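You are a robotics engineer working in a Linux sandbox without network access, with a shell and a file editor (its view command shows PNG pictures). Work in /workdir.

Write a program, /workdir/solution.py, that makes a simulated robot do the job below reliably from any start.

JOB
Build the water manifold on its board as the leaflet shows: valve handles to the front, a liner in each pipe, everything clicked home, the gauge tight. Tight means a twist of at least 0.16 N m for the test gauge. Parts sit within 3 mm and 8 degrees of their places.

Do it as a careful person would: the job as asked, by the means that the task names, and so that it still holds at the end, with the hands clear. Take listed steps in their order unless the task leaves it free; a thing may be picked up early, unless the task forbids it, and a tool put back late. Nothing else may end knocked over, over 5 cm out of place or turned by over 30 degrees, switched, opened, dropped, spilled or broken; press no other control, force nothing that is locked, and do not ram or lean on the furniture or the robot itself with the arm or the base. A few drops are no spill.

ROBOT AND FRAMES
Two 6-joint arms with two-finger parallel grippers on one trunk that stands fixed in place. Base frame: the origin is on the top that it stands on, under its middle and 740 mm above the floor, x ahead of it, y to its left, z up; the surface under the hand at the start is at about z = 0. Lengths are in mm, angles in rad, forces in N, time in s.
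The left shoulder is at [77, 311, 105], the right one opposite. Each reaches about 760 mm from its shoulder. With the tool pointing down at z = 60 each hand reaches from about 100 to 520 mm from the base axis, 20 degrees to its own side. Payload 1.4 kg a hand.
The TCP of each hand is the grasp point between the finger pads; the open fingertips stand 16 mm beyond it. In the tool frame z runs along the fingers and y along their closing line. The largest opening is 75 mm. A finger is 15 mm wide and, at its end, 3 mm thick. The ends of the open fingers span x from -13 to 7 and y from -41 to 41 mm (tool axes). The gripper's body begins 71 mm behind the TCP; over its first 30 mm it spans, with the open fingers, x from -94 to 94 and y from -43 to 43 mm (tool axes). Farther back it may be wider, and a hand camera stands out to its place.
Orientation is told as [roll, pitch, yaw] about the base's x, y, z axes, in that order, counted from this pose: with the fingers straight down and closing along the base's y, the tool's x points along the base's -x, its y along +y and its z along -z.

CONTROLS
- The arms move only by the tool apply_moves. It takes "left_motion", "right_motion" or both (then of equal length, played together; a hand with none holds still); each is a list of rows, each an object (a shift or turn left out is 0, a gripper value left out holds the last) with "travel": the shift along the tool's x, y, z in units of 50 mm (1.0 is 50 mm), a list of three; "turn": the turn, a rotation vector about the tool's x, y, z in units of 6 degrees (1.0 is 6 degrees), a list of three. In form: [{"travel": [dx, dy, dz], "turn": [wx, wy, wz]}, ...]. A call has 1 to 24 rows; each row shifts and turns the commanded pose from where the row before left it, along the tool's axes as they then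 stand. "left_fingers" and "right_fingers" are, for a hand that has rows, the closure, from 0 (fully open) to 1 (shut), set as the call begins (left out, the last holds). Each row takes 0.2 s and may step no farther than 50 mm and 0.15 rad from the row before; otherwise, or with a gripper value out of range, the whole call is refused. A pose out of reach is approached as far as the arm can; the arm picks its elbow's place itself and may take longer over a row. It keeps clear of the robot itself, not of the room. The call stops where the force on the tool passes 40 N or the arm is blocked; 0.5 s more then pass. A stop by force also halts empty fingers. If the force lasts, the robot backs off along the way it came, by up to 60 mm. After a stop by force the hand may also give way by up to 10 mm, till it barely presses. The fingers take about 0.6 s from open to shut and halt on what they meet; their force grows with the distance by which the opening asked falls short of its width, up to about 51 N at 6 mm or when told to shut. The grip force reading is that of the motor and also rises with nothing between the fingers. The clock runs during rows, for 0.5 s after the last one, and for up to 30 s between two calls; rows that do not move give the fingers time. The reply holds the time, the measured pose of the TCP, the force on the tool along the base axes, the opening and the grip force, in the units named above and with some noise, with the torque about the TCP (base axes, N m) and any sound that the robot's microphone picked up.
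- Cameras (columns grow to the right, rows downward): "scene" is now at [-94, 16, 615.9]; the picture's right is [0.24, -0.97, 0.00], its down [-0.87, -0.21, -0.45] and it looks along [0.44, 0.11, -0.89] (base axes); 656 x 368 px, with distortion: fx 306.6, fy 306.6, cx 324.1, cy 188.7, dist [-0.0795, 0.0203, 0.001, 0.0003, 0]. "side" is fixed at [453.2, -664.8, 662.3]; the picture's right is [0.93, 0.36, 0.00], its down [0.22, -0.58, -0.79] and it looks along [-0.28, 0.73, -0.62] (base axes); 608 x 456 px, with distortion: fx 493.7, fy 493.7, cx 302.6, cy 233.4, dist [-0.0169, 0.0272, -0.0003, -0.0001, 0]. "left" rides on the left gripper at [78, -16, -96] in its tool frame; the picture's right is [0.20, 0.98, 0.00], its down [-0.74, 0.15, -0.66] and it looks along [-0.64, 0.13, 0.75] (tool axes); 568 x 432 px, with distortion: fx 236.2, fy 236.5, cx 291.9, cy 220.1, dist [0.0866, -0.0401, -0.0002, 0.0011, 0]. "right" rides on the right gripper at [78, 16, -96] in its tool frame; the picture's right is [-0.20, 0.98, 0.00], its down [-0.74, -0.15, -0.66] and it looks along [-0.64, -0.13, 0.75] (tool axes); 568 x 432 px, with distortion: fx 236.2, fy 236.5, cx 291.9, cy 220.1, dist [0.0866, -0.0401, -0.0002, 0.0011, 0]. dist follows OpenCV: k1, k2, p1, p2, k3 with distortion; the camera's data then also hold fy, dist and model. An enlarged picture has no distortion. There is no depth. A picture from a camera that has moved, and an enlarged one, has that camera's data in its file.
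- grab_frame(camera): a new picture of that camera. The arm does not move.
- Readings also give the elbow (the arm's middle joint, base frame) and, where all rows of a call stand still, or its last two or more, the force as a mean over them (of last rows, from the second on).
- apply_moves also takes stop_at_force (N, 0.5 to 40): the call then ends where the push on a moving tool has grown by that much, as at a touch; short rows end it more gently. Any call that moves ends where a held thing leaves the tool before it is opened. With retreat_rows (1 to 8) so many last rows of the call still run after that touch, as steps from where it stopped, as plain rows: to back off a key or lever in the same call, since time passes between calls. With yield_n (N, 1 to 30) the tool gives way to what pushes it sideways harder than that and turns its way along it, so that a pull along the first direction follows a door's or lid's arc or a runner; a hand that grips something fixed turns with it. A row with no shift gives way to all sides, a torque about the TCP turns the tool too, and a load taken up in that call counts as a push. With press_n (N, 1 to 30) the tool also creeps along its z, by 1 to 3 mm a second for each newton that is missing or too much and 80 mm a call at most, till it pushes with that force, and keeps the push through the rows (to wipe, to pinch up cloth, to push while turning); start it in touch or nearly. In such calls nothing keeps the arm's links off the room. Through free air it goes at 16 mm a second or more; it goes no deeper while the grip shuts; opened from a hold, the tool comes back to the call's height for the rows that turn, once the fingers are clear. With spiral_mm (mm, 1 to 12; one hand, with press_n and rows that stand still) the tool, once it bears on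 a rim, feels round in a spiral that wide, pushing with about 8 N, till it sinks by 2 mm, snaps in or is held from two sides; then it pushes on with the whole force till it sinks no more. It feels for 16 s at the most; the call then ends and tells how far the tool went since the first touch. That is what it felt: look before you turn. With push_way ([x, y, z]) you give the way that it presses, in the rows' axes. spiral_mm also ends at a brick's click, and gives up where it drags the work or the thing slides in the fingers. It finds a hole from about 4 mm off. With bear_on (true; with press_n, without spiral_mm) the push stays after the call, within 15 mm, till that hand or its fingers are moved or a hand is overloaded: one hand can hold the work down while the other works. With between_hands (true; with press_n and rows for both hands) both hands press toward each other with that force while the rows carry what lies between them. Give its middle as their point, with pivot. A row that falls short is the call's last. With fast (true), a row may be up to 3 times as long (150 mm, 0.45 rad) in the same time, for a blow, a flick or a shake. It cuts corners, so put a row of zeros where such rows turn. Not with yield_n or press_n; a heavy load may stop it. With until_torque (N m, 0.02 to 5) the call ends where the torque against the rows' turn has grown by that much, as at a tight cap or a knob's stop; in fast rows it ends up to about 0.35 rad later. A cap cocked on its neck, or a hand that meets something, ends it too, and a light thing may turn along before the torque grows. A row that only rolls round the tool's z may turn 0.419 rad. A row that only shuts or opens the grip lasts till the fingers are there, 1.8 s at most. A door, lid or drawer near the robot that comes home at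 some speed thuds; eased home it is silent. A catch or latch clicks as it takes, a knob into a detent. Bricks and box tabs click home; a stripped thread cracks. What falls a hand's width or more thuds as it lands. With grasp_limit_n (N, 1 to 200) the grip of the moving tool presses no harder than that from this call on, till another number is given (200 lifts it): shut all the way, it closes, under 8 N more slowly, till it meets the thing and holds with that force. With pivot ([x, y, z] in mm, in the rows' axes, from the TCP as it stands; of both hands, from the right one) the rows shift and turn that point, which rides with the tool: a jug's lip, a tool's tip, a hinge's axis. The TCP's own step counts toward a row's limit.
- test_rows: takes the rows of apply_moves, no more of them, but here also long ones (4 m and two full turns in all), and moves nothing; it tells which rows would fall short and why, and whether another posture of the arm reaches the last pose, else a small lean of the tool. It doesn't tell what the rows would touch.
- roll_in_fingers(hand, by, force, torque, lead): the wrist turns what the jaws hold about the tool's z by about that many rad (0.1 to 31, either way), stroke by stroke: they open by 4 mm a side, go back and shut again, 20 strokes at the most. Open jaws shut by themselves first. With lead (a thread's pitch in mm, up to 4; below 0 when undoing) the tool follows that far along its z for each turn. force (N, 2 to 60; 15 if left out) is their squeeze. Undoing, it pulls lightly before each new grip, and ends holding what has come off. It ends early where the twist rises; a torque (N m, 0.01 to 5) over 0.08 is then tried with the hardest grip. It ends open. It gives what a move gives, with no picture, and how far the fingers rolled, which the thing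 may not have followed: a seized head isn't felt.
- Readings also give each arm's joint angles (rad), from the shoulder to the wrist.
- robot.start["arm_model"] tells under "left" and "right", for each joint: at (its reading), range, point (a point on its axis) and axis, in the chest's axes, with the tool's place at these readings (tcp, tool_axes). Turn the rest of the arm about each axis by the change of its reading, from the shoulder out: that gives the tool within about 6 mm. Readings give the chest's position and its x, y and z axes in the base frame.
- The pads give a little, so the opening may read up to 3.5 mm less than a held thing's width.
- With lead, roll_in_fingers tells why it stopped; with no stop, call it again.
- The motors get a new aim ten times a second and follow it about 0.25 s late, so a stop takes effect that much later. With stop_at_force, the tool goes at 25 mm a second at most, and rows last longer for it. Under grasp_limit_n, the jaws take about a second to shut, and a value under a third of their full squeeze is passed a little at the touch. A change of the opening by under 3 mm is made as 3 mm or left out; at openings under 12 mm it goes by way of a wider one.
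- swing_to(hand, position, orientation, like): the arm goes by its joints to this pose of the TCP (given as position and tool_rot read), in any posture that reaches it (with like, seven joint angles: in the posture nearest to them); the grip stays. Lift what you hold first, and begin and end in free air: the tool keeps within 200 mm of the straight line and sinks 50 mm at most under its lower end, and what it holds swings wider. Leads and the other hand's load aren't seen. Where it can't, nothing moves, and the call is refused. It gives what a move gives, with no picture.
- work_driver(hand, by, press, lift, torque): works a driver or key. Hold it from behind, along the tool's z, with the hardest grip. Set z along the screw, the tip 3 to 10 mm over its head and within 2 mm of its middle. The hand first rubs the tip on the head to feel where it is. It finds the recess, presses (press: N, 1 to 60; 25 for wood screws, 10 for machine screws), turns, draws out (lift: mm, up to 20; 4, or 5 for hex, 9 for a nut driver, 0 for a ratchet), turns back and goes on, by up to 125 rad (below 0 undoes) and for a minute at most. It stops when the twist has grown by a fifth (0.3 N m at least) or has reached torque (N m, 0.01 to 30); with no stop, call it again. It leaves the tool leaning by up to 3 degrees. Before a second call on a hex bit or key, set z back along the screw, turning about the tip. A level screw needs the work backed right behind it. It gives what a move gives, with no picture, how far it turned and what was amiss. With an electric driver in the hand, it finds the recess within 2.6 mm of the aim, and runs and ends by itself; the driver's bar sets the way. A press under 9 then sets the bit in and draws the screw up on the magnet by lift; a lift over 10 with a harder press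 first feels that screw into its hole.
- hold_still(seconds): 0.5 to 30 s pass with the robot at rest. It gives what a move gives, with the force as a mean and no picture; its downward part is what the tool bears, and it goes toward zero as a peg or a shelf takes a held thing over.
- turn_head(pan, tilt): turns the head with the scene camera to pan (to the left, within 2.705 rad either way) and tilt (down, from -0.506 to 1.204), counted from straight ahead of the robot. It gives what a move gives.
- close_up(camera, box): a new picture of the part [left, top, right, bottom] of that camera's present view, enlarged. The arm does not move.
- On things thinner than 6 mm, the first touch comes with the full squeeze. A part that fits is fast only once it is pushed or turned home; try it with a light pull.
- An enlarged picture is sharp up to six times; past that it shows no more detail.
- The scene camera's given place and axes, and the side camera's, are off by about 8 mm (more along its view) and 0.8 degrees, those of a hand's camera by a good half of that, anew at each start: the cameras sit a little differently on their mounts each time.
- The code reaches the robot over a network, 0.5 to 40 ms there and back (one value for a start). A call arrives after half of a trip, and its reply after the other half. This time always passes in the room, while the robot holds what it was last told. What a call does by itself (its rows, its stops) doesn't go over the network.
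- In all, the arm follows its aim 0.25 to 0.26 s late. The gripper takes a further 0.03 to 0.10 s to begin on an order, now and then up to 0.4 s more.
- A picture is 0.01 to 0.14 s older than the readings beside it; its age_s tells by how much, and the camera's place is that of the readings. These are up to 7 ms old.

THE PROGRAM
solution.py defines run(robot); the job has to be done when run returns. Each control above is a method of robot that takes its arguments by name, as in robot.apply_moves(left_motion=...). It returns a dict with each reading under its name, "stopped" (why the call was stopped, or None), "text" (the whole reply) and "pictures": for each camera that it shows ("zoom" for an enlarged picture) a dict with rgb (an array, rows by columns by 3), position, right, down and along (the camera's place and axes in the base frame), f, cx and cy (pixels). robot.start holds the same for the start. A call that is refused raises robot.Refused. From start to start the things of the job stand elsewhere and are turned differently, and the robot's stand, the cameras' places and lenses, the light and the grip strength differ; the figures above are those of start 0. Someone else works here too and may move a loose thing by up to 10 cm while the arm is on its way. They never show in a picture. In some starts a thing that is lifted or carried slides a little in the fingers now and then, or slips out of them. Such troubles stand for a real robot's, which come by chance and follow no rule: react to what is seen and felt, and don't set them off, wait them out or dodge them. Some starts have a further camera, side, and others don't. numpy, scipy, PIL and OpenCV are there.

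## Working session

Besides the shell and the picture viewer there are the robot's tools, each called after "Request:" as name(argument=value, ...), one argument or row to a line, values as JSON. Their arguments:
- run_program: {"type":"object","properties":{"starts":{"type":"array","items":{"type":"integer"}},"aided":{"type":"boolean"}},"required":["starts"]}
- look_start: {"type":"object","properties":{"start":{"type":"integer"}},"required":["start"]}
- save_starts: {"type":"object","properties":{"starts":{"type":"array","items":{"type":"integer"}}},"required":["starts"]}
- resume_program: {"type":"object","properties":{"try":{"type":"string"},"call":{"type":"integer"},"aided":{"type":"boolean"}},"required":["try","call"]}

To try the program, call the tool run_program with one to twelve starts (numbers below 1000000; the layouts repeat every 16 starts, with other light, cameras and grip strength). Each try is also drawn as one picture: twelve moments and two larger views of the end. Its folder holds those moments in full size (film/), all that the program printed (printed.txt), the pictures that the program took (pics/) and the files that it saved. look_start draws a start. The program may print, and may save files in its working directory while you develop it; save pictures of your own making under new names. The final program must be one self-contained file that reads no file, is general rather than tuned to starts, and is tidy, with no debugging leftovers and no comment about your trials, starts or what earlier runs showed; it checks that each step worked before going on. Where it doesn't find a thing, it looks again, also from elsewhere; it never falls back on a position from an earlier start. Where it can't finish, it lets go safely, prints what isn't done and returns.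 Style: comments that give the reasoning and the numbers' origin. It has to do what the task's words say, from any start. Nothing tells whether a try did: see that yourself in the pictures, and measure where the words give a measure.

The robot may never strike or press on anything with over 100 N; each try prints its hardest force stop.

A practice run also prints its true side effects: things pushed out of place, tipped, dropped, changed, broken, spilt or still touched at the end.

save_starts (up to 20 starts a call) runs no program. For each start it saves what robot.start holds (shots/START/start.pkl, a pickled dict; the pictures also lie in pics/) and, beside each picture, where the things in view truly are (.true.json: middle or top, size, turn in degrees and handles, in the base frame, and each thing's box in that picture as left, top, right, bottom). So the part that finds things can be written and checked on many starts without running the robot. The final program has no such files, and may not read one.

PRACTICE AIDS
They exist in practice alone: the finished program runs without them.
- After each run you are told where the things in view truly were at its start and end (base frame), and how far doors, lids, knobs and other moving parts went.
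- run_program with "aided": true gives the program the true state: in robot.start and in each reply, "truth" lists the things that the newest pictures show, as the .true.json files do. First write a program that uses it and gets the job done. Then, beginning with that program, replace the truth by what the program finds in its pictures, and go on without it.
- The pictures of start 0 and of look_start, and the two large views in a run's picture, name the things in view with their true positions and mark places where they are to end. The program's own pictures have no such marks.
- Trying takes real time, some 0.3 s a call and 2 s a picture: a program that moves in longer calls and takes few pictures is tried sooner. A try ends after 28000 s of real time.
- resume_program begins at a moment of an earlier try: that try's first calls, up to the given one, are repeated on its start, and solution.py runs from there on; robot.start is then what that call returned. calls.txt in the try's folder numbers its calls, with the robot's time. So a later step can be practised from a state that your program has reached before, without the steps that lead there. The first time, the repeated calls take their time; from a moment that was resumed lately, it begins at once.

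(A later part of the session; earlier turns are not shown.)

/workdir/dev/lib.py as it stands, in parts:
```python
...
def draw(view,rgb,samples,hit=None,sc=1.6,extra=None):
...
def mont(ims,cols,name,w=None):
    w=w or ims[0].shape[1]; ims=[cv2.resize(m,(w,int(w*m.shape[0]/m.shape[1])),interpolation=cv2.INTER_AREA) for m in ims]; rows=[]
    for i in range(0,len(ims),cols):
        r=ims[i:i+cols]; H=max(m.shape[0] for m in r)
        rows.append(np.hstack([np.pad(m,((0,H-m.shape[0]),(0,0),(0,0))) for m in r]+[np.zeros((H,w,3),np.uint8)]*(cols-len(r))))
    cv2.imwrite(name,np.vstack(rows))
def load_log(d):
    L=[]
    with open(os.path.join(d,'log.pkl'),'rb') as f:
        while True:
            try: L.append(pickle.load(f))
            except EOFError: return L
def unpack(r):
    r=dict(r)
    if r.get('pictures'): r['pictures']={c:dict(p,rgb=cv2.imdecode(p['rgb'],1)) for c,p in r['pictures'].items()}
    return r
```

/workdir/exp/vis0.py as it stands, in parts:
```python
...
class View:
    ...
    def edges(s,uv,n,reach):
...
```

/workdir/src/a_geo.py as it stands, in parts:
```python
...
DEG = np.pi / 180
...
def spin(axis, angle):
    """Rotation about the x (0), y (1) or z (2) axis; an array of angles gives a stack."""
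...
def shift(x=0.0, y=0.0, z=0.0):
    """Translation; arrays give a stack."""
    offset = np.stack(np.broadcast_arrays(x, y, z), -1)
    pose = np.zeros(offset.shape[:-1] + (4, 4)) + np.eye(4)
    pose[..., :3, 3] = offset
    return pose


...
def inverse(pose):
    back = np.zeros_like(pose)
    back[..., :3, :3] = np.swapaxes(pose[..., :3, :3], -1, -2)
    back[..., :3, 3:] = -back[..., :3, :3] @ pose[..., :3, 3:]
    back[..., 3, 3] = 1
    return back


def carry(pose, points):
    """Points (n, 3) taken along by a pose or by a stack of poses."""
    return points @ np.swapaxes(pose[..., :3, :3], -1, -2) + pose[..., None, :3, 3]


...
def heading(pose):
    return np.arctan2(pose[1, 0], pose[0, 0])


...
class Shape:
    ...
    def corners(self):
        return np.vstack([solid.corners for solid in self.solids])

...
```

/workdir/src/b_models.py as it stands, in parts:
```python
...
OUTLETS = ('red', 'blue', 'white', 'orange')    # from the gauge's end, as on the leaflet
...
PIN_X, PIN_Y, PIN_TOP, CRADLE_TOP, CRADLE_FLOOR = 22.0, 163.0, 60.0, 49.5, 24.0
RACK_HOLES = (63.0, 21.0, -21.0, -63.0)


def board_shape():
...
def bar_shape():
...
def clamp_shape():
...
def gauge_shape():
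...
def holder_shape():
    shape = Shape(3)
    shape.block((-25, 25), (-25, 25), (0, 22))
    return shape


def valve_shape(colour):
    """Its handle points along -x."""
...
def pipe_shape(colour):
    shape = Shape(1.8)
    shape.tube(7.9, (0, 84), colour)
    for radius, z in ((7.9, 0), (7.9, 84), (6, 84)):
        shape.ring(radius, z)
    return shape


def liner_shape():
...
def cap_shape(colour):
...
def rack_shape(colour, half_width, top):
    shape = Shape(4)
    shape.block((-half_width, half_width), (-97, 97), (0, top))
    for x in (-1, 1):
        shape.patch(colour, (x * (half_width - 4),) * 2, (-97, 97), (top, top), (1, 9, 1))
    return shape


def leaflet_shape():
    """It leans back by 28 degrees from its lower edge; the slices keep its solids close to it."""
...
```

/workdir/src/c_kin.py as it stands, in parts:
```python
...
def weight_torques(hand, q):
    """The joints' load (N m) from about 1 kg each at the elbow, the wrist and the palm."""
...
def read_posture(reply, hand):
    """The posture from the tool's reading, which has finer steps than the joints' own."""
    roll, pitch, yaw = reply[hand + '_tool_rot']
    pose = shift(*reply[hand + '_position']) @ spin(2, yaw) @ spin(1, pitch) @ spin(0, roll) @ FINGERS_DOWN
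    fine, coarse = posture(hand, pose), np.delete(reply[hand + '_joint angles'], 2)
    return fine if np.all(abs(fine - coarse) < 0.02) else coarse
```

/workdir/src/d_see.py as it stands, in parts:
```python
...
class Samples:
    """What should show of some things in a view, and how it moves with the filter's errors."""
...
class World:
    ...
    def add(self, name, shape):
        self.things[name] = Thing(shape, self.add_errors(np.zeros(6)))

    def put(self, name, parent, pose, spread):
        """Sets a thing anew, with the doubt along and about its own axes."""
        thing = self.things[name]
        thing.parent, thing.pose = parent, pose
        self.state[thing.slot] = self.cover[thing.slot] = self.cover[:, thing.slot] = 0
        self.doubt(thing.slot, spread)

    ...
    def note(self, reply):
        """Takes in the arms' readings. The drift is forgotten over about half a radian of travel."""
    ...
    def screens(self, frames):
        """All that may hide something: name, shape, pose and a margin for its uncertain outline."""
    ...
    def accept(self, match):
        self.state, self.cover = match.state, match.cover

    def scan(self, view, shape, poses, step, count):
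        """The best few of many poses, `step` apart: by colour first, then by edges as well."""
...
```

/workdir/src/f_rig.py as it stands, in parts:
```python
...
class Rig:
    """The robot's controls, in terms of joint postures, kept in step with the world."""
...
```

View /workdir/view/m.png

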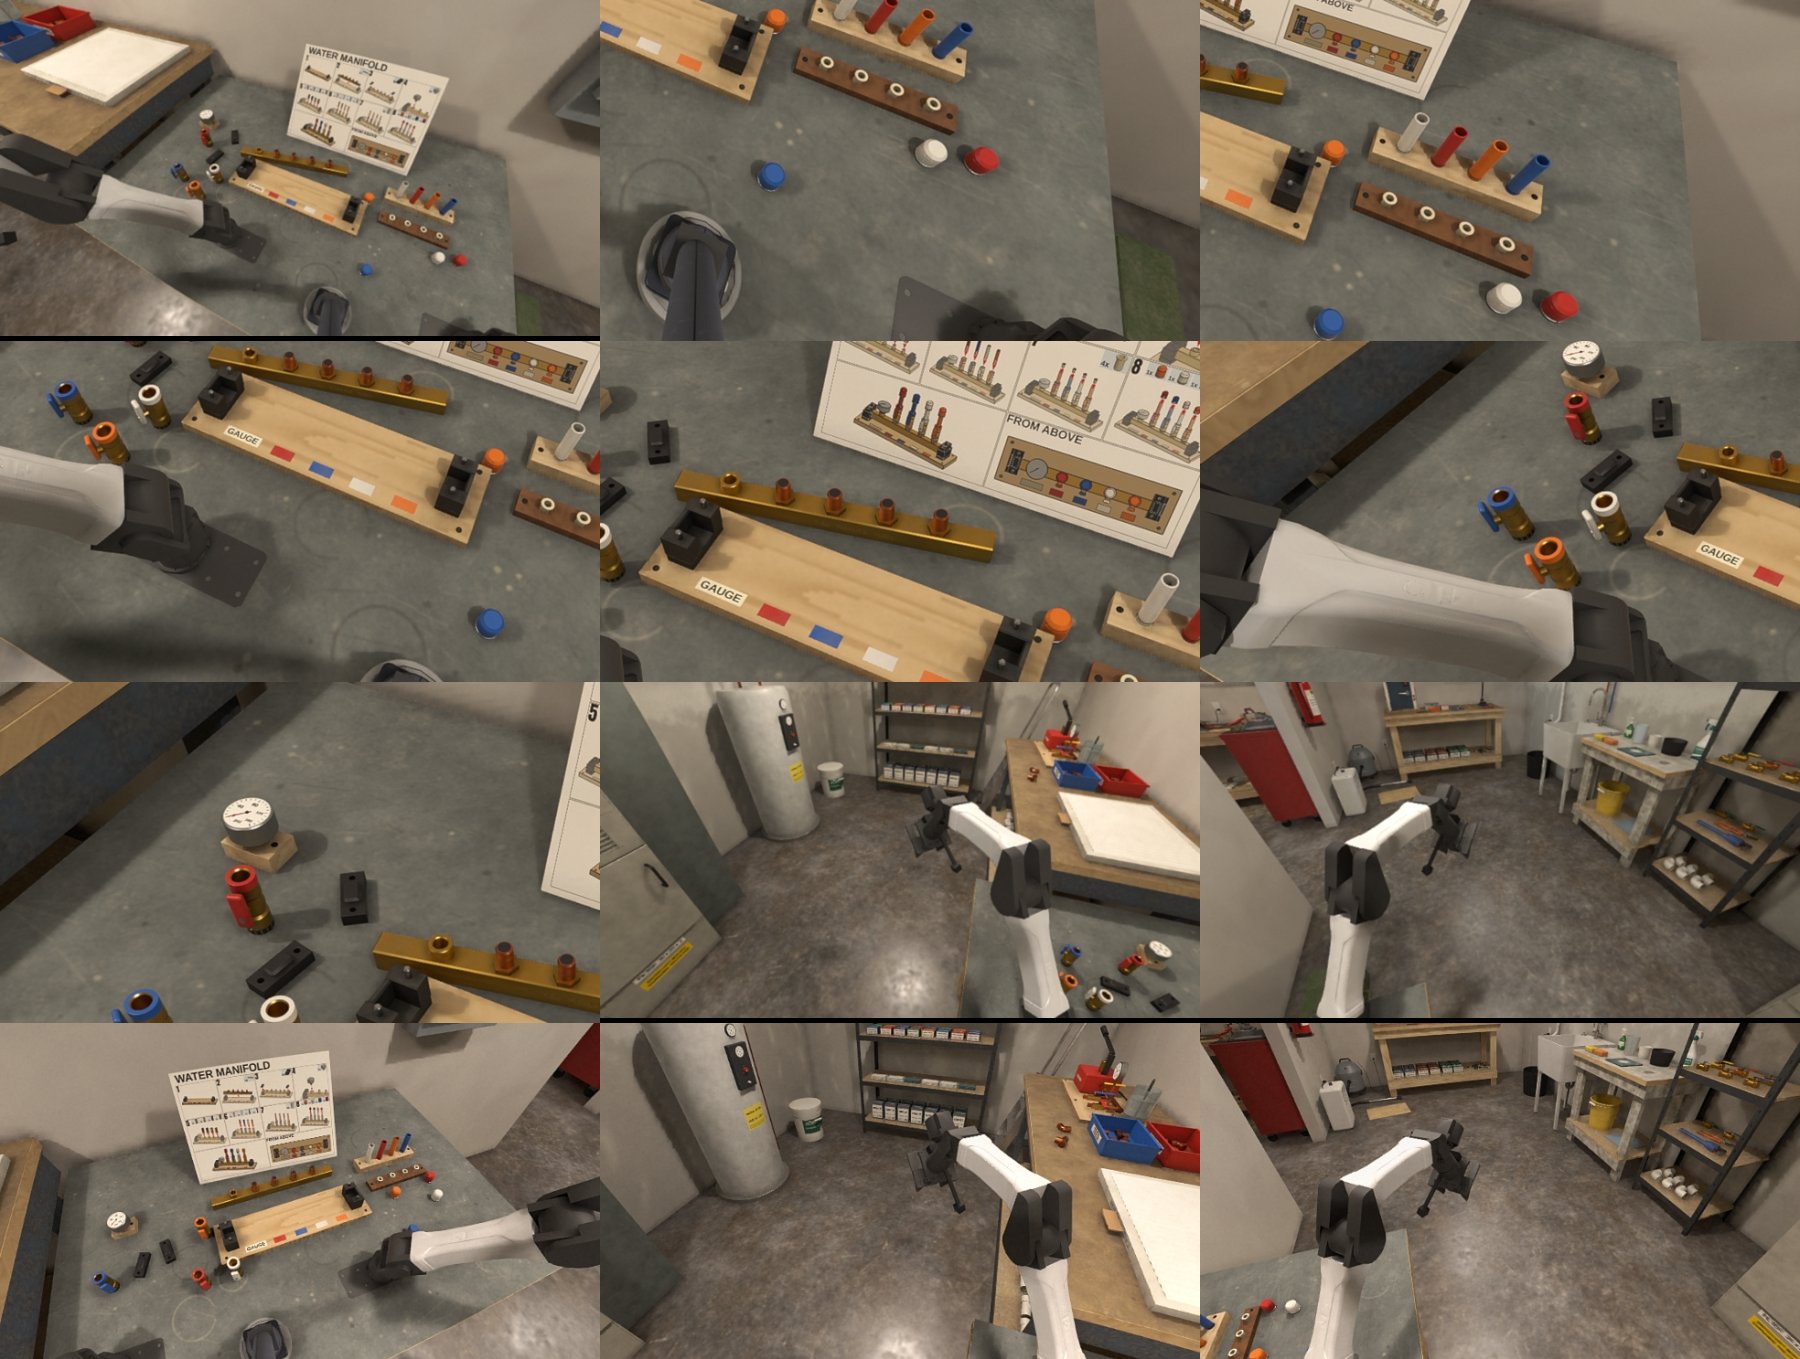

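```bash
cd /workdir; python3 - <<'E'
exec(open('dev/lib.py').read())
q0=np.array([-1.2, 0.3, 1.3, 0.9, 1.4, 0.2])
ds=list(range(0, 16, 2)) + list(range(16, -16, -2)) + list(range(-16, 6, 2))+[d for d in (30, 0, -30, 0, 10, 0, -10, 0) for _ in (0,1)]
np.set_printoptions(precision=0,suppress=True,formatter={'float':lambda x:'%4.0f'%x})
LL=[load_log(f'runs/008_start{s}')[-len(ds):] for s in (2,14,10)]
for i,d in enumerate(ds):
    print('%3d'%d,*[(np.delete(L[i][2]['left_joint angles'],2)-q0)*1e3-d for L in LL], np.array(LL[0][i][2]['left_force']), (read_posture(LL[0][i][2],'left')-np.delete(LL[0][i][2]['left_joint angles'],2))*1e3)
print(weight_torques('left',q0)*10)
E
```

```text
  0 [  -4    0    9   -5    1   -6] [  -6    7   -5    2    3   -5] [  -1   11   -5   -5    5   -1] [  -0    2    0] [  -1    0    2   -2    2    0]
  2 [  -6   -2    9   -7   -2   -3] [  -6   -2    5   -5    1   -5] [   1    5   -3    2    5    0] [  -0    0    0] [   0   -0   -1   -1    1    0]
  4 [  -1   -4    7   -5   -1   -2] [  -3   -2    7   -7    1   -5] [   0    3   -5    0    3   -2] [   2    5    3] [  -0   -0    0   -1   -0   -1]
  6 [  -5   -4    5   -7   -5   -4] [  -5   -4    5   -4   -1   -7] [  -2   -1   -7    0    1   -2] [  -2   -1   -1] [   1    0   -0    1    2    1]
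  8 [  -4   -6    8   -9   -7   -6] [  -4   -6    3   -4   -3   -7] [  -4   -1   -4   -4   -1   -6] [  -2   -4   -2] [   0   -1   -0   -1    0    1]
 10 [  -6   -3    6   -2   -9   -6] [  -6   -6    4   -6   -3   -2] [  -4   -1   -1   -1   -3   -6] [  -3   -8   -6] [  -0    1   -1    0   -1   -1]
 12 [  -6   -7    4   -4  -11   -8] [  -6   -8    4   -8   -5   -4] [  -2   -3   -1   -1   -5   -6] [   0    1    1] [   1    2   -2    1    1    1]
 14 [  -1   -5    5   -6    0   -3] [  -6   -5    4   -6   -7   -5] [  -3   -5    0   -5   -4   -5] [  -4   -8   -5] [  -0    0    0    0   -2    1]
 16 [  -3   -5    3   -8   -4   -3] [  -6   -9    5  -12   -8   -5] [  -1   -2   -4    4   -2   -3] [  -1   -2   -1] [  -0    1   -0    0   -0   -0]
 14 [  -3   -3    4   -3   -2   -1] [  -3   -5    7   -8   -6   -1] [  -1    0   -3    6    0   -1] [   1    3    1] [   1    0   -0   -1    2   -1]
 12 [  -1    0   -5    4    0    1] [  -2   -1    4   -3   -4   -1] [   1    2   -1    4    2    1] [  -0   -4   -3] [   0    1    0    0   -0   -1]
 10 [   0    2   -3    1    2   -2] [   0    1    1   -2   -2    1] [   1    4    1    6    4    3] [   1    2    0] [  -1    1   -0    1    1   -1]
  8 [   2    4   -4    5    4   -0] [   0    1    4   -4    0    3] [   3    6    1    5    6    3] [  -1   -2   -3] [  -0    2   -3    2    1   -1]
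  6 [   5    5    1   -2    4    2] [   2    5    3    2    2    5] [   2    8   -4    7    4   -2] [   3    6    4] [   0    0   -0   -1    1   -1]
  4 [   4    8    2    0    4    4] [   2    5    2    0    3   -2] [   2    7   -5    4    1   -2] [  -0    0   -1] [  -1    0   -0    1    2   -0]
  2 [   6    7    4    2    8    6] [   2    7   -7    7    5   -1] [   2    9   -7    6    3    0] [   1   -1   -1] [  -1    1   -2    1   -2   -2]
  0 [   3    5    6    2    1    2] [   1    2    4   -5    0    1] [   4    7   -3   -1    5    2] [   2    7    3] [  -1    1   -2    1   -1   -1]
 -2 [   3    4    6    1    3    3] [   1    6    6   -1    2    3] [   6   11   -3    4    7    4] [   2    1    0] [   0    1   -1    1    1    1]
 -4 [   3    6    4    3    5    5] [   3    6    8   -1    4    5] [   7   11   -3    5    9    5] [   1   -0   -1] [  -0   -0   -0    0   -1   -1]
 -6 [   3    8   -1    5    4   -0] [   5    4    8    1    6    7] [   3    8   -2    5    2    1] [  -1   -1   -3] [   1   -0    0   -1    0    0]
 -8 [   5    6    1    2    3    2] [   5    5    5    3    8    5] [   4    3    1    2    4   -0] [  -1   -2   -3] [   0   -0    1   -1   -2   -0]
-10 [   2    5    3   -2    3    2] [  -0    3    7   -2    1   -0] [   4    5   -2    7    6    2] [   1    1    0] [   1    1   -1    2   -1    0]
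-12 [   2    2    7   -7    5    4] [   2    2    9   -7    3   -0] [   2    5    2   -0    8    2] [   4    8    5] [   1    1   -1    1   -0   -0]
-14 [   4    4    7   -1    7    6] [   4    4    2    1    5    2] [  -1   -0    4   -3   -2    1] [  -1   -1   -1] [   1    1   -2    1    1    0]
-16 [   3    6    9   -3    4   -1] [   5    6   -1    4    7    4] [   1    4    1    1   -0    3] [   1    1    0] [  -1   -1    0    1   -1   -1]
-14 [   6   -0   13  -12    3   -1] [   3    4    2   -3    5    2] [   1   -0    4   -6   -0    1] [  -2   -4   -4] [  -1    0   -1    0   -0   -1]
-12 [   2   -2    9   -8    1   -3] [   2   -0    5   -7    3   -0] [  -3   -4   11   -8   -4   -1] [  -1   -1   -1] [   1    0    1   -1    1   -0]
-10 [   2   -4    7   -9    3    2] [  -1   -2    3   -3    1   -2] [  -1   -6   14  -14   -4   -3] [  -1   -0   -1] [   0    0    0    1   -1   -0]
 -8 [   2   -6    5   -9    1   -0] [  -0   -4    5   -9   -1   -2] [  -3   -8   10   -9   -8   -5] [   0    1    1] [  -0    0    1    0   -0    1]
 -6 [  -2   -3    5   -4   -3   -2] [  -2   -6    3   -7   -3   -2] [  -2  -10    8  -11   -3    3] [   2    5    3] [   1    0   -1    1   -0   -1]
 -4 [  -4   -3    3   -2   -5   -4] [  -6   -5    3   -2   -5   -4] [  -4   -5    6   -4   -0    1] [   0   -1    1] [   2   -0   -1   -0    1    0]
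 -2 [  -2   -5    8  -11   -7   -4] [  -6   -5    2   -4   -7   -6] [  -4   -8    9   -8   -2   -1] [   1    3    4] [  -2    1   -2    1   -2   -2]
  0 [   3   -5    7  -10    1    1] [  -4   -7   12  -10   -5   -1] [  -3  -10    7  -10   -4   -1] [  -4   -8   -5] [  -1    1   -0    1   -0   -0]
  2 [  -1   -5    7  -10   -2   -1] [  -1   -7    7   -8   -2   -3] [  -5   -5    2   -7   -6   -3] [   0   -1   -0] [   1   -1   -1   -1    1    1]
  4 [  -3   -4    3   -3   -4   -3] [  -3   -7    5   -9   -4   -5] [  -7   -2   -2   -3   -3   -5] [  -2   -4   -2] [   0    1    0   -1   -1    1]
 30 [  -3   -7    0  -14   -4   -8] [  -6  -16  -19  -12    1   -8] [  -6   -4   -4   -7   -8   -7] [   1    3    2] [   1    0    0    1   -0   -0]
 30 [  -3   -7    3  -12   -4   -3] [  -6  -16  -19  -12    3   -8] [  -6   -4   -4   -7   -9   -7] [  -1    0    1] [  -0    0    1   -0   -2    1]
  0 [  -1   14    0    6    1   -1] [   3    9    7    4    5    4] [   1   14   -1    4    3    2] [  -1   -4   -4] [   1   -0    1   -0   -1   -1]
  0 [  -1   14    0    6    1   -1] [   3    7    7    4    7    6] [   1   14   -1    4    3    2] [   0    1   -1] [   1   -0    0    0    0    1]
-30 [  -2    4    8    1    2    1] [   5    6    1    8   11    6] [  10    2    4    4    9    5] [  -2   -7   -5] [   0    1   -1    1   -1   -1]
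-30 [  -2    4    8    1    2    1] [   3    6    1    6   11    6] [   7    2    4    4    9    5] [   0   -1   -2] [   1   -1    0   -1    1    1]
  0 [  -4   -9    0  -12   -4   -6] [  -1   -9   -3   -8   -4   -1] [  -1  -14   -3   -1   -7   -1] [   1    2    3] [  -2   -0    1   -1   -0   -2]
  0 [  -4   -7    0  -12   -4   -6] [   1   -5   -5   -3    0   -1] [  -1  -14   -3   -1   -7   -3] [  -1    1    1] [   1    0   -1    1    1    1]
 10 [  -7   -6    1  -11  -10   -4] [   0  -10    4  -11   -2   -6] [   0  -10    2   -6   -2   -1] [  -1    0    3] [   1   -1    3   -3    1    0]
 10 [  -7   -6    1  -11  -10   -4] [   0  -10    4   -9   -2   -6] [   0  -10    2   -6   -3   -1] [   0    1    2] [   1   -2    3   -3    1    1]
  0 [   3    4    7   -1    3    2] [   4    0    6    2    8    1] [   6    0   11    1    7    4] [  -1   -5   -4] [  -1    1   -1    1   -1    1]
  0 [   1    4    7   -1    1    2] [   3    0    2    4    7    1] [   6   -2   11    1    7    4] [  -1   -0   -1] [   0   -1    1   -1    1    1]
-10 [   2    7    3   -0    1   -0] [  -0    8   -2    5    3   -0] [   6    5    3    5    3    4] [   3    8    4] [  -1   -0    1   -0   -2   -0]
-10 [   2    7    3   -2    1   -0] [  -0    7   -2    5    3   -0] [   4    1    5   -2    3    4] [   0    2    1] [   0    1   -1    3    1    1]
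  0 [  -3   -3    6  -10   -4   -1] [  -4    0   -5   -5   -2   -1] [  -4   -7   12  -10   -2    1] [   0    3    3] [   0   -0    1   -2    1    1]
  0 [  -3   -2    6  -10   -4   -1] [  -4   -2   -5   -5   -4   -1] [  -1   -7    9   -5   -2    1] [   0    1    1] [   0    0   -1    1   -0   -1]
[   0   81   58    8    1    0]
```

```bash
cd /workdir; cat > src/g_find.py <<'E'

# ---------------------------------------------------------------------------------------------
# Finding things
# ---------------------------------------------------------------------------------------------

def kind_of(name):
    return name.split()[-1]


def standing(step, yaws, region, z=0.0):
    """Upright poses on a grid over a region (x0, x1, y0, y1)."""
    x, y, yaw = np.meshgrid(np.arange(*region[:2], step), np.arange(*region[2:], step), yaws)
    return shift(x.ravel(), y.ravel(), z) @ spin(2, yaw.ravel())


class Finder:
    # Grid step and headings to try. The fixtures face the robot; loose things may lie anyhow.
    GRIDS = {
        'board': (8, np.arange(-20, 21, 2.5)), 'leaflet': (9, np.arange(-36, 37, 3)),
        'rack': (5, np.arange(-20, 21, 4)), 'bar': (6, np.arange(-180, 180, 3)),
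        'clamp': (3, np.arange(0, 180, 10)), 'valve': (3, np.arange(0, 360, 30)),
        'gauge': (3, [0]), 'cap': (2.5, [0]),
    }

    def __init__(self, rig):
        self.rig, self.world = rig, rig.world
        shapes = {'board': board_shape(), 'leaflet': leaflet_shape(), 'bar': bar_shape(),
                  'pipe rack': rack_shape('wood', 20, 24), 'liner rack': rack_shape('brown', 17, 14),
                  'gauge': gauge_shape(), 'holder': holder_shape(),
                  'first clamp': clamp_shape(), 'second clamp': clamp_shape()}
        for colour in OUTLETS:
            shapes.update({colour + ' valve': valve_shape(colour), colour + ' pipe': pipe_shape(colour),
                           colour + ' liner': liner_shape(), colour + ' cap': cap_shape(colour)})
        for name, shape in shapes.items():
            self.world.add(name, shape)

    def free_spot(self, name, pose):
        """Whether a thing could be at this pose without being inside another."""
        world, frames = self.world, self.world.frames()
        middle = carry(pose, world.things[name].shape.corners().mean(0)[None])
        for other, shape, at, _ in world.screens(frames):
            point = carry(inverse(at), middle)[0]
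            if other != name and any(np.all(s.planes[:, :3] @ point + s.planes[:, 3] < 0) for s in shape.solids):
                return False
        return True

    def choose(self, name, guesses):
        """Fits each guess (view, parent, pose, spread) and keeps the best, if it is good."""
        world, thing = self.world, self.world.things[name]
        best = None
        for view, parent, pose, spread in guesses:
            world.put(name, parent, pose, spread)
            match = world.fit(view, [name])
            if match.good(name) and (not best or match.merit(name) > best[0].merit(name)):
                if self.free_spot(name, world.frames(match.state)[name][0]):
                    best = match, parent, pose
        thing.parent = None
        if best:
            world.accept(best[0])
            thing.parent, thing.pose = best[1:]
        return bool(best)

    def search(self, name, views, region):
        """Looks for a thing that stands somewhere in a region of the table."""
        step, yaws = self.GRIDS[kind_of(name)]
        self.world.things[name].parent = None
        poses = standing(step, np.array(yaws) * DEG, region, GAUGE_REST * (name == 'gauge'))
        spread = (step, step, 0.1, 0.002, 0.002, (yaws[1] - yaws[0]) * DEG if len(yaws) > 1 else 0)
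        found = [(score, view, pose) for view in views
                 for score, pose in self.world.scan(view, self.world.things[name].shape, poses, step, 5)
                 if self.free_spot(name, pose)]
        found.sort(key=lambda entry: -entry[0])
        return self.choose(name, [(view, 'table', pose, spread) for _, view, pose in found[:5]])

E
python3 - <<'E'
s=open('/workdir/src/d_see.py').read()
s=s.rstrip('\n')+'''

    def merit(self, name):
        return self.edges[name] + 0.5 * self.colour[name] + 0.3 * self.shown[name]

    def good(self, name):
        return self.shown[name] > 0.25 and self.edges[name] > 0.45 and self.colour[name] > 0.45

'''
open('/workdir/src/d_see.py','w').write(s)
s=open('/workdir/src/b_models.py').read()
s=s.replace("RACK_HOLES = (63.0, 21.0, -21.0, -63.0)","RACK_HOLES = (63.0, 21.0, -21.0, -63.0)\nGAUGE_REST, PIPE_REST, LINER_REST = 8.0, 6.0, 8.0     # heights of their feet in holder and racks")
open('/workdir/src/b_models.py','w').write(s)
E
cat > dev/t2.py <<'E'
exec(open('/workdir/dev/lib.py').read())
class Fake:
    def __init__(s,L): s.start=unpack(L[0][2])
s=int(sys.argv[1]); L=load_log(f'runs/008_start{s}'); rig=Rig(Fake(L)); w=rig.world; F=Finder(rig)
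V=[];RGB=[]
for n,k,r in L[1:14]:
    r=unpack(r)
    if 'left_position' in r: w.note(r)
    if r.get('pictures'): p=list(r['pictures'].values())[0]; V.append(rig.view('scene',p)); RGB.append(p['rgb'])
V=V[1:];RGB=RGB[1:]
of=w.fit
def fit(v,names):
    m=of(v,names); n=names[0]
    if m.state is not None and '-v' in sys.argv: print('   ',n,np.round([m.shown[n],m.edges[n],m.colour[n]],2),w.frames(m.state)[n][0][:3,3])
    return m
w.fit=fit
def S(n,vs,reg):
    t=time.time(); ok=F.search(n,vs,reg); print(n,ok,round(time.time()-t,1),(w.pose(n)[:3,3],round(heading(w.pose(n))/DEG)) if ok else '')
S('board',V[:1],(150,450,-350,350)); by=w.pose('board')[1,3]
for v in V[1:]:
    m=of(v,['board'])
    if m.good('board'): w.accept(m)
S('leaflet',V[:1],(330,560,by-200,by+200)); S('bar',V[:1],(250,500,by-200,by+200))
reg=(40,540,by-580,by+580)
for n in ['pipe rack','liner rack','gauge','first clamp','second clamp']+[c+' '+k for k in('valve','cap') for c in OUTLETS]: S(n,V[1:],reg)
names=[n for n,t in w.things.items() if t.parent and t.slot]
mont([draw(v,g,Samples(w,v,names,w.state)) for v,g in zip(V,RGB)][:1]+[draw(v,g,Samples(w,v,names,w.state)) for v,g in list(zip(V,RGB))[2::2]],2,'view/m.png',900)
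E
python3 dev/t2.py 2 -v
```

```text
    board [1.  0.7 0.9] [246.818 200.765   0.001]
    board [1.  0.7 0.9] [246.74  215.292   0.001]
    board [0.98 0.71 0.9 ] [230.661 198.597   0.001]
    board [1.  0.7 0.9] [247.754 166.201   0.001]
    board [1.   0.7  0.91] [246.691 234.769   0.001]
board True 0.6 (array([230.661, 198.597,   0.001]), 2)
    leaflet [1.   0.84 0.99] [437.819 125.067   0.018]
    leaflet [1.   0.58 0.8 ] [443.121  25.576   0.018]
    leaflet [1.   0.37 0.99] [560.944 193.352  -0.002]
    leaflet [1.   0.47 0.78] [388.25  125.94   -0.012]
    leaflet [1.   0.81 0.96] [436.967 146.581   0.02 ]
leaflet True 0.6 (array([437.819, 125.067,   0.018]), 3)
    bar [0.97 0.64 0.65] [321.34  261.181  -0.007]
    bar [0.96 0.64 0.65] [323.917 251.033  -0.007]
    bar [0.96 0.56 0.59] [321.947 257.687  -0.006]
    bar [1.   0.52 0.52] [333.665 212.65   -0.006]
    bar [0.96 0.56 0.59] [324.502 247.611  -0.005]
bar True 0.9 (array([321.34 , 261.181,  -0.007]), 13)
    pipe rack [1.   0.74 0.76] [ 345.642 -125.774   -0.005]
    pipe rack [0.65 0.61 0.97] [259.107 152.349  -0.001]
    pipe rack [0.91 0.73 0.76] [ 345.369 -123.039   -0.005]
    pipe rack [0.93 0.44 0.97] [193.763  99.114   0.001]
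    pipe rack [0.65 0.45 0.97] [230.886 166.678  -0.   ]
pipe rack True 2.3 (array([ 345.642, -125.774,   -0.005]), 3)
    liner rack [1.   0.91 0.77] [ 271.097 -123.847   -0.006]
    liner rack [1.   0.91 0.79] [ 271.142 -123.931   -0.009]
    liner rack [1.   0.73 0.79] [270.12  -95.986  -0.007]
    liner rack [1.   0.73 0.82] [270.056 -96.171  -0.003]
    liner rack [1.   0.77 0.87] [ 271.467 -140.624   -0.002]
liner rack True 1.1 (array([ 271.142, -123.931,   -0.009]), 3)
    gauge [1.   0.86 0.98] [339.883 623.418   7.994]
    gauge [0.84 0.85 0.97] [339.854 623.431   7.998]
    gauge [1.   0.86 0.98] [335.5   619.657   8.001]
gauge True 0.8 (array([339.883, 623.418,   7.994]), 0)
    first clamp [1.   0.56 0.98] [326.593 496.854  -0.008]
    first clamp [1.   0.54 0.98] [222.713 500.641  -0.004]
    first clamp [1.   0.53 0.98] [222.775 500.835  -0.004]
    first clamp [1.   0.56 0.98] [222.039 500.943  -0.007]
    first clamp [1.   0.54 0.98] [222.911 501.554  -0.006]
first clamp True 7.0 (array([326.593, 496.854,  -0.008]), 39)
    second clamp [1.   0.53 0.98] [223.031 500.896  -0.005]
    second clamp [1.   0.53 0.98] [223.217 501.092  -0.004]
    second clamp [1.   0.57 0.98] [222.419 501.206  -0.006]
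    second clamp [1.   0.56 0.98] [222.541 500.951  -0.007]
second clamp True 7.0 (array([222.419, 501.206,  -0.006]), 172)
    red valve [1.   0.77 0.68] [262.132 559.725  -0.001]
    red valve [1.   0.78 0.65] [262.2   560.063  -0.   ]
    red valve [1.   0.68 0.56] [262.107 559.705  -0.001]
    red valve [1.   0.72 0.47] [262.146 559.708  -0.001]
red valve True 3.3 (array([262.132, 559.725,  -0.001]), 26)
    blue valve [0.4  0.76 0.41] [114.645 534.806   0.002]
    blue valve [0.34 0.74 0.69] [114.67  535.181  -0.001]
    blue valve [0.44 0.63 0.52] [114.515 534.51    0.002]
    blue valve [0.34 0.77 0.62] [114.827 535.483  -0.001]
    blue valve [0.43 0.62 0.33] [114.706 534.81    0.002]
blue valve True 3.4 (array([114.67 , 535.181,  -0.001]), 0)
    white valve [1.  0.7 0.6] [159.557 434.276  -0.   ]
    white valve [1.   0.72 0.76] [159.549 434.248  -0.   ]
    white valve [1.   0.69 0.74] [159.288 434.378   0.001]
    white valve [1.   0.71 0.63] [159.422 434.351  -0.001]
    white valve [1.   0.68 0.61] [159.357 434.458  -0.   ]
white valve True 6.6 (array([159.549, 434.248,  -0.   ]), -7)
orange valve False 3.1 
    red cap [1.   0.54 0.62] [ 235.045 -250.291   -0.004]
    red cap [1.   0.54 0.67] [ 236.556 -250.36    -0.005]
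    red cap [0.21 0.91 0.5 ] [280.835 586.823  -0.006]
    red cap [0.33 0.69 0.5 ] [290.431 599.456  -0.015]
    red cap [0.21 0.69 0.5 ] [289.981 599.875  -0.008]
red cap True 0.6 (array([ 236.556, -250.36 ,   -0.005]), 0)
    blue cap [1.   0.64 0.67] [110.183 -46.154  -0.001]
    blue cap [1.   0.66 0.7 ] [110.119 -46.22   -0.   ]
    blue cap [0.9  0.65 0.62] [110.426 -46.038  -0.002]
    blue cap [0.91 0.66 0.65] [112.461 -46.804  -0.005]
    blue cap [1.   0.32 0.56] [ 398.609 -205.578    0.   ]
blue cap True 0.7 (array([110.119, -46.22 ,  -0.   ]), 0)
    white cap [1.   0.8  0.83] [ 220.039 -198.757   -0.005]
    white cap [1.   0.82 0.79] [ 220.065 -198.683   -0.005]
    white cap [0.82 0.36 0.96] [456.001 -56.409   0.002]
    white cap [0.43 0.51 0.95] [524.816 358.048  -0.001]
white cap True 1.2 (array([ 220.065, -198.683,   -0.005]), 0)
    orange cap [0.93 0.58 0.66] [303.025  12.16   -0.001]
    orange cap [0.93 0.68 0.64] [303.41   12.265  -0.004]
    orange cap [0.93 0.63 0.66] [303.069  12.15   -0.001]
    orange cap [0.93 0.63 0.62] [303.086  12.119  -0.002]
orange cap True 0.6 (array([303.41 ,  12.265,  -0.004]), 0)
```

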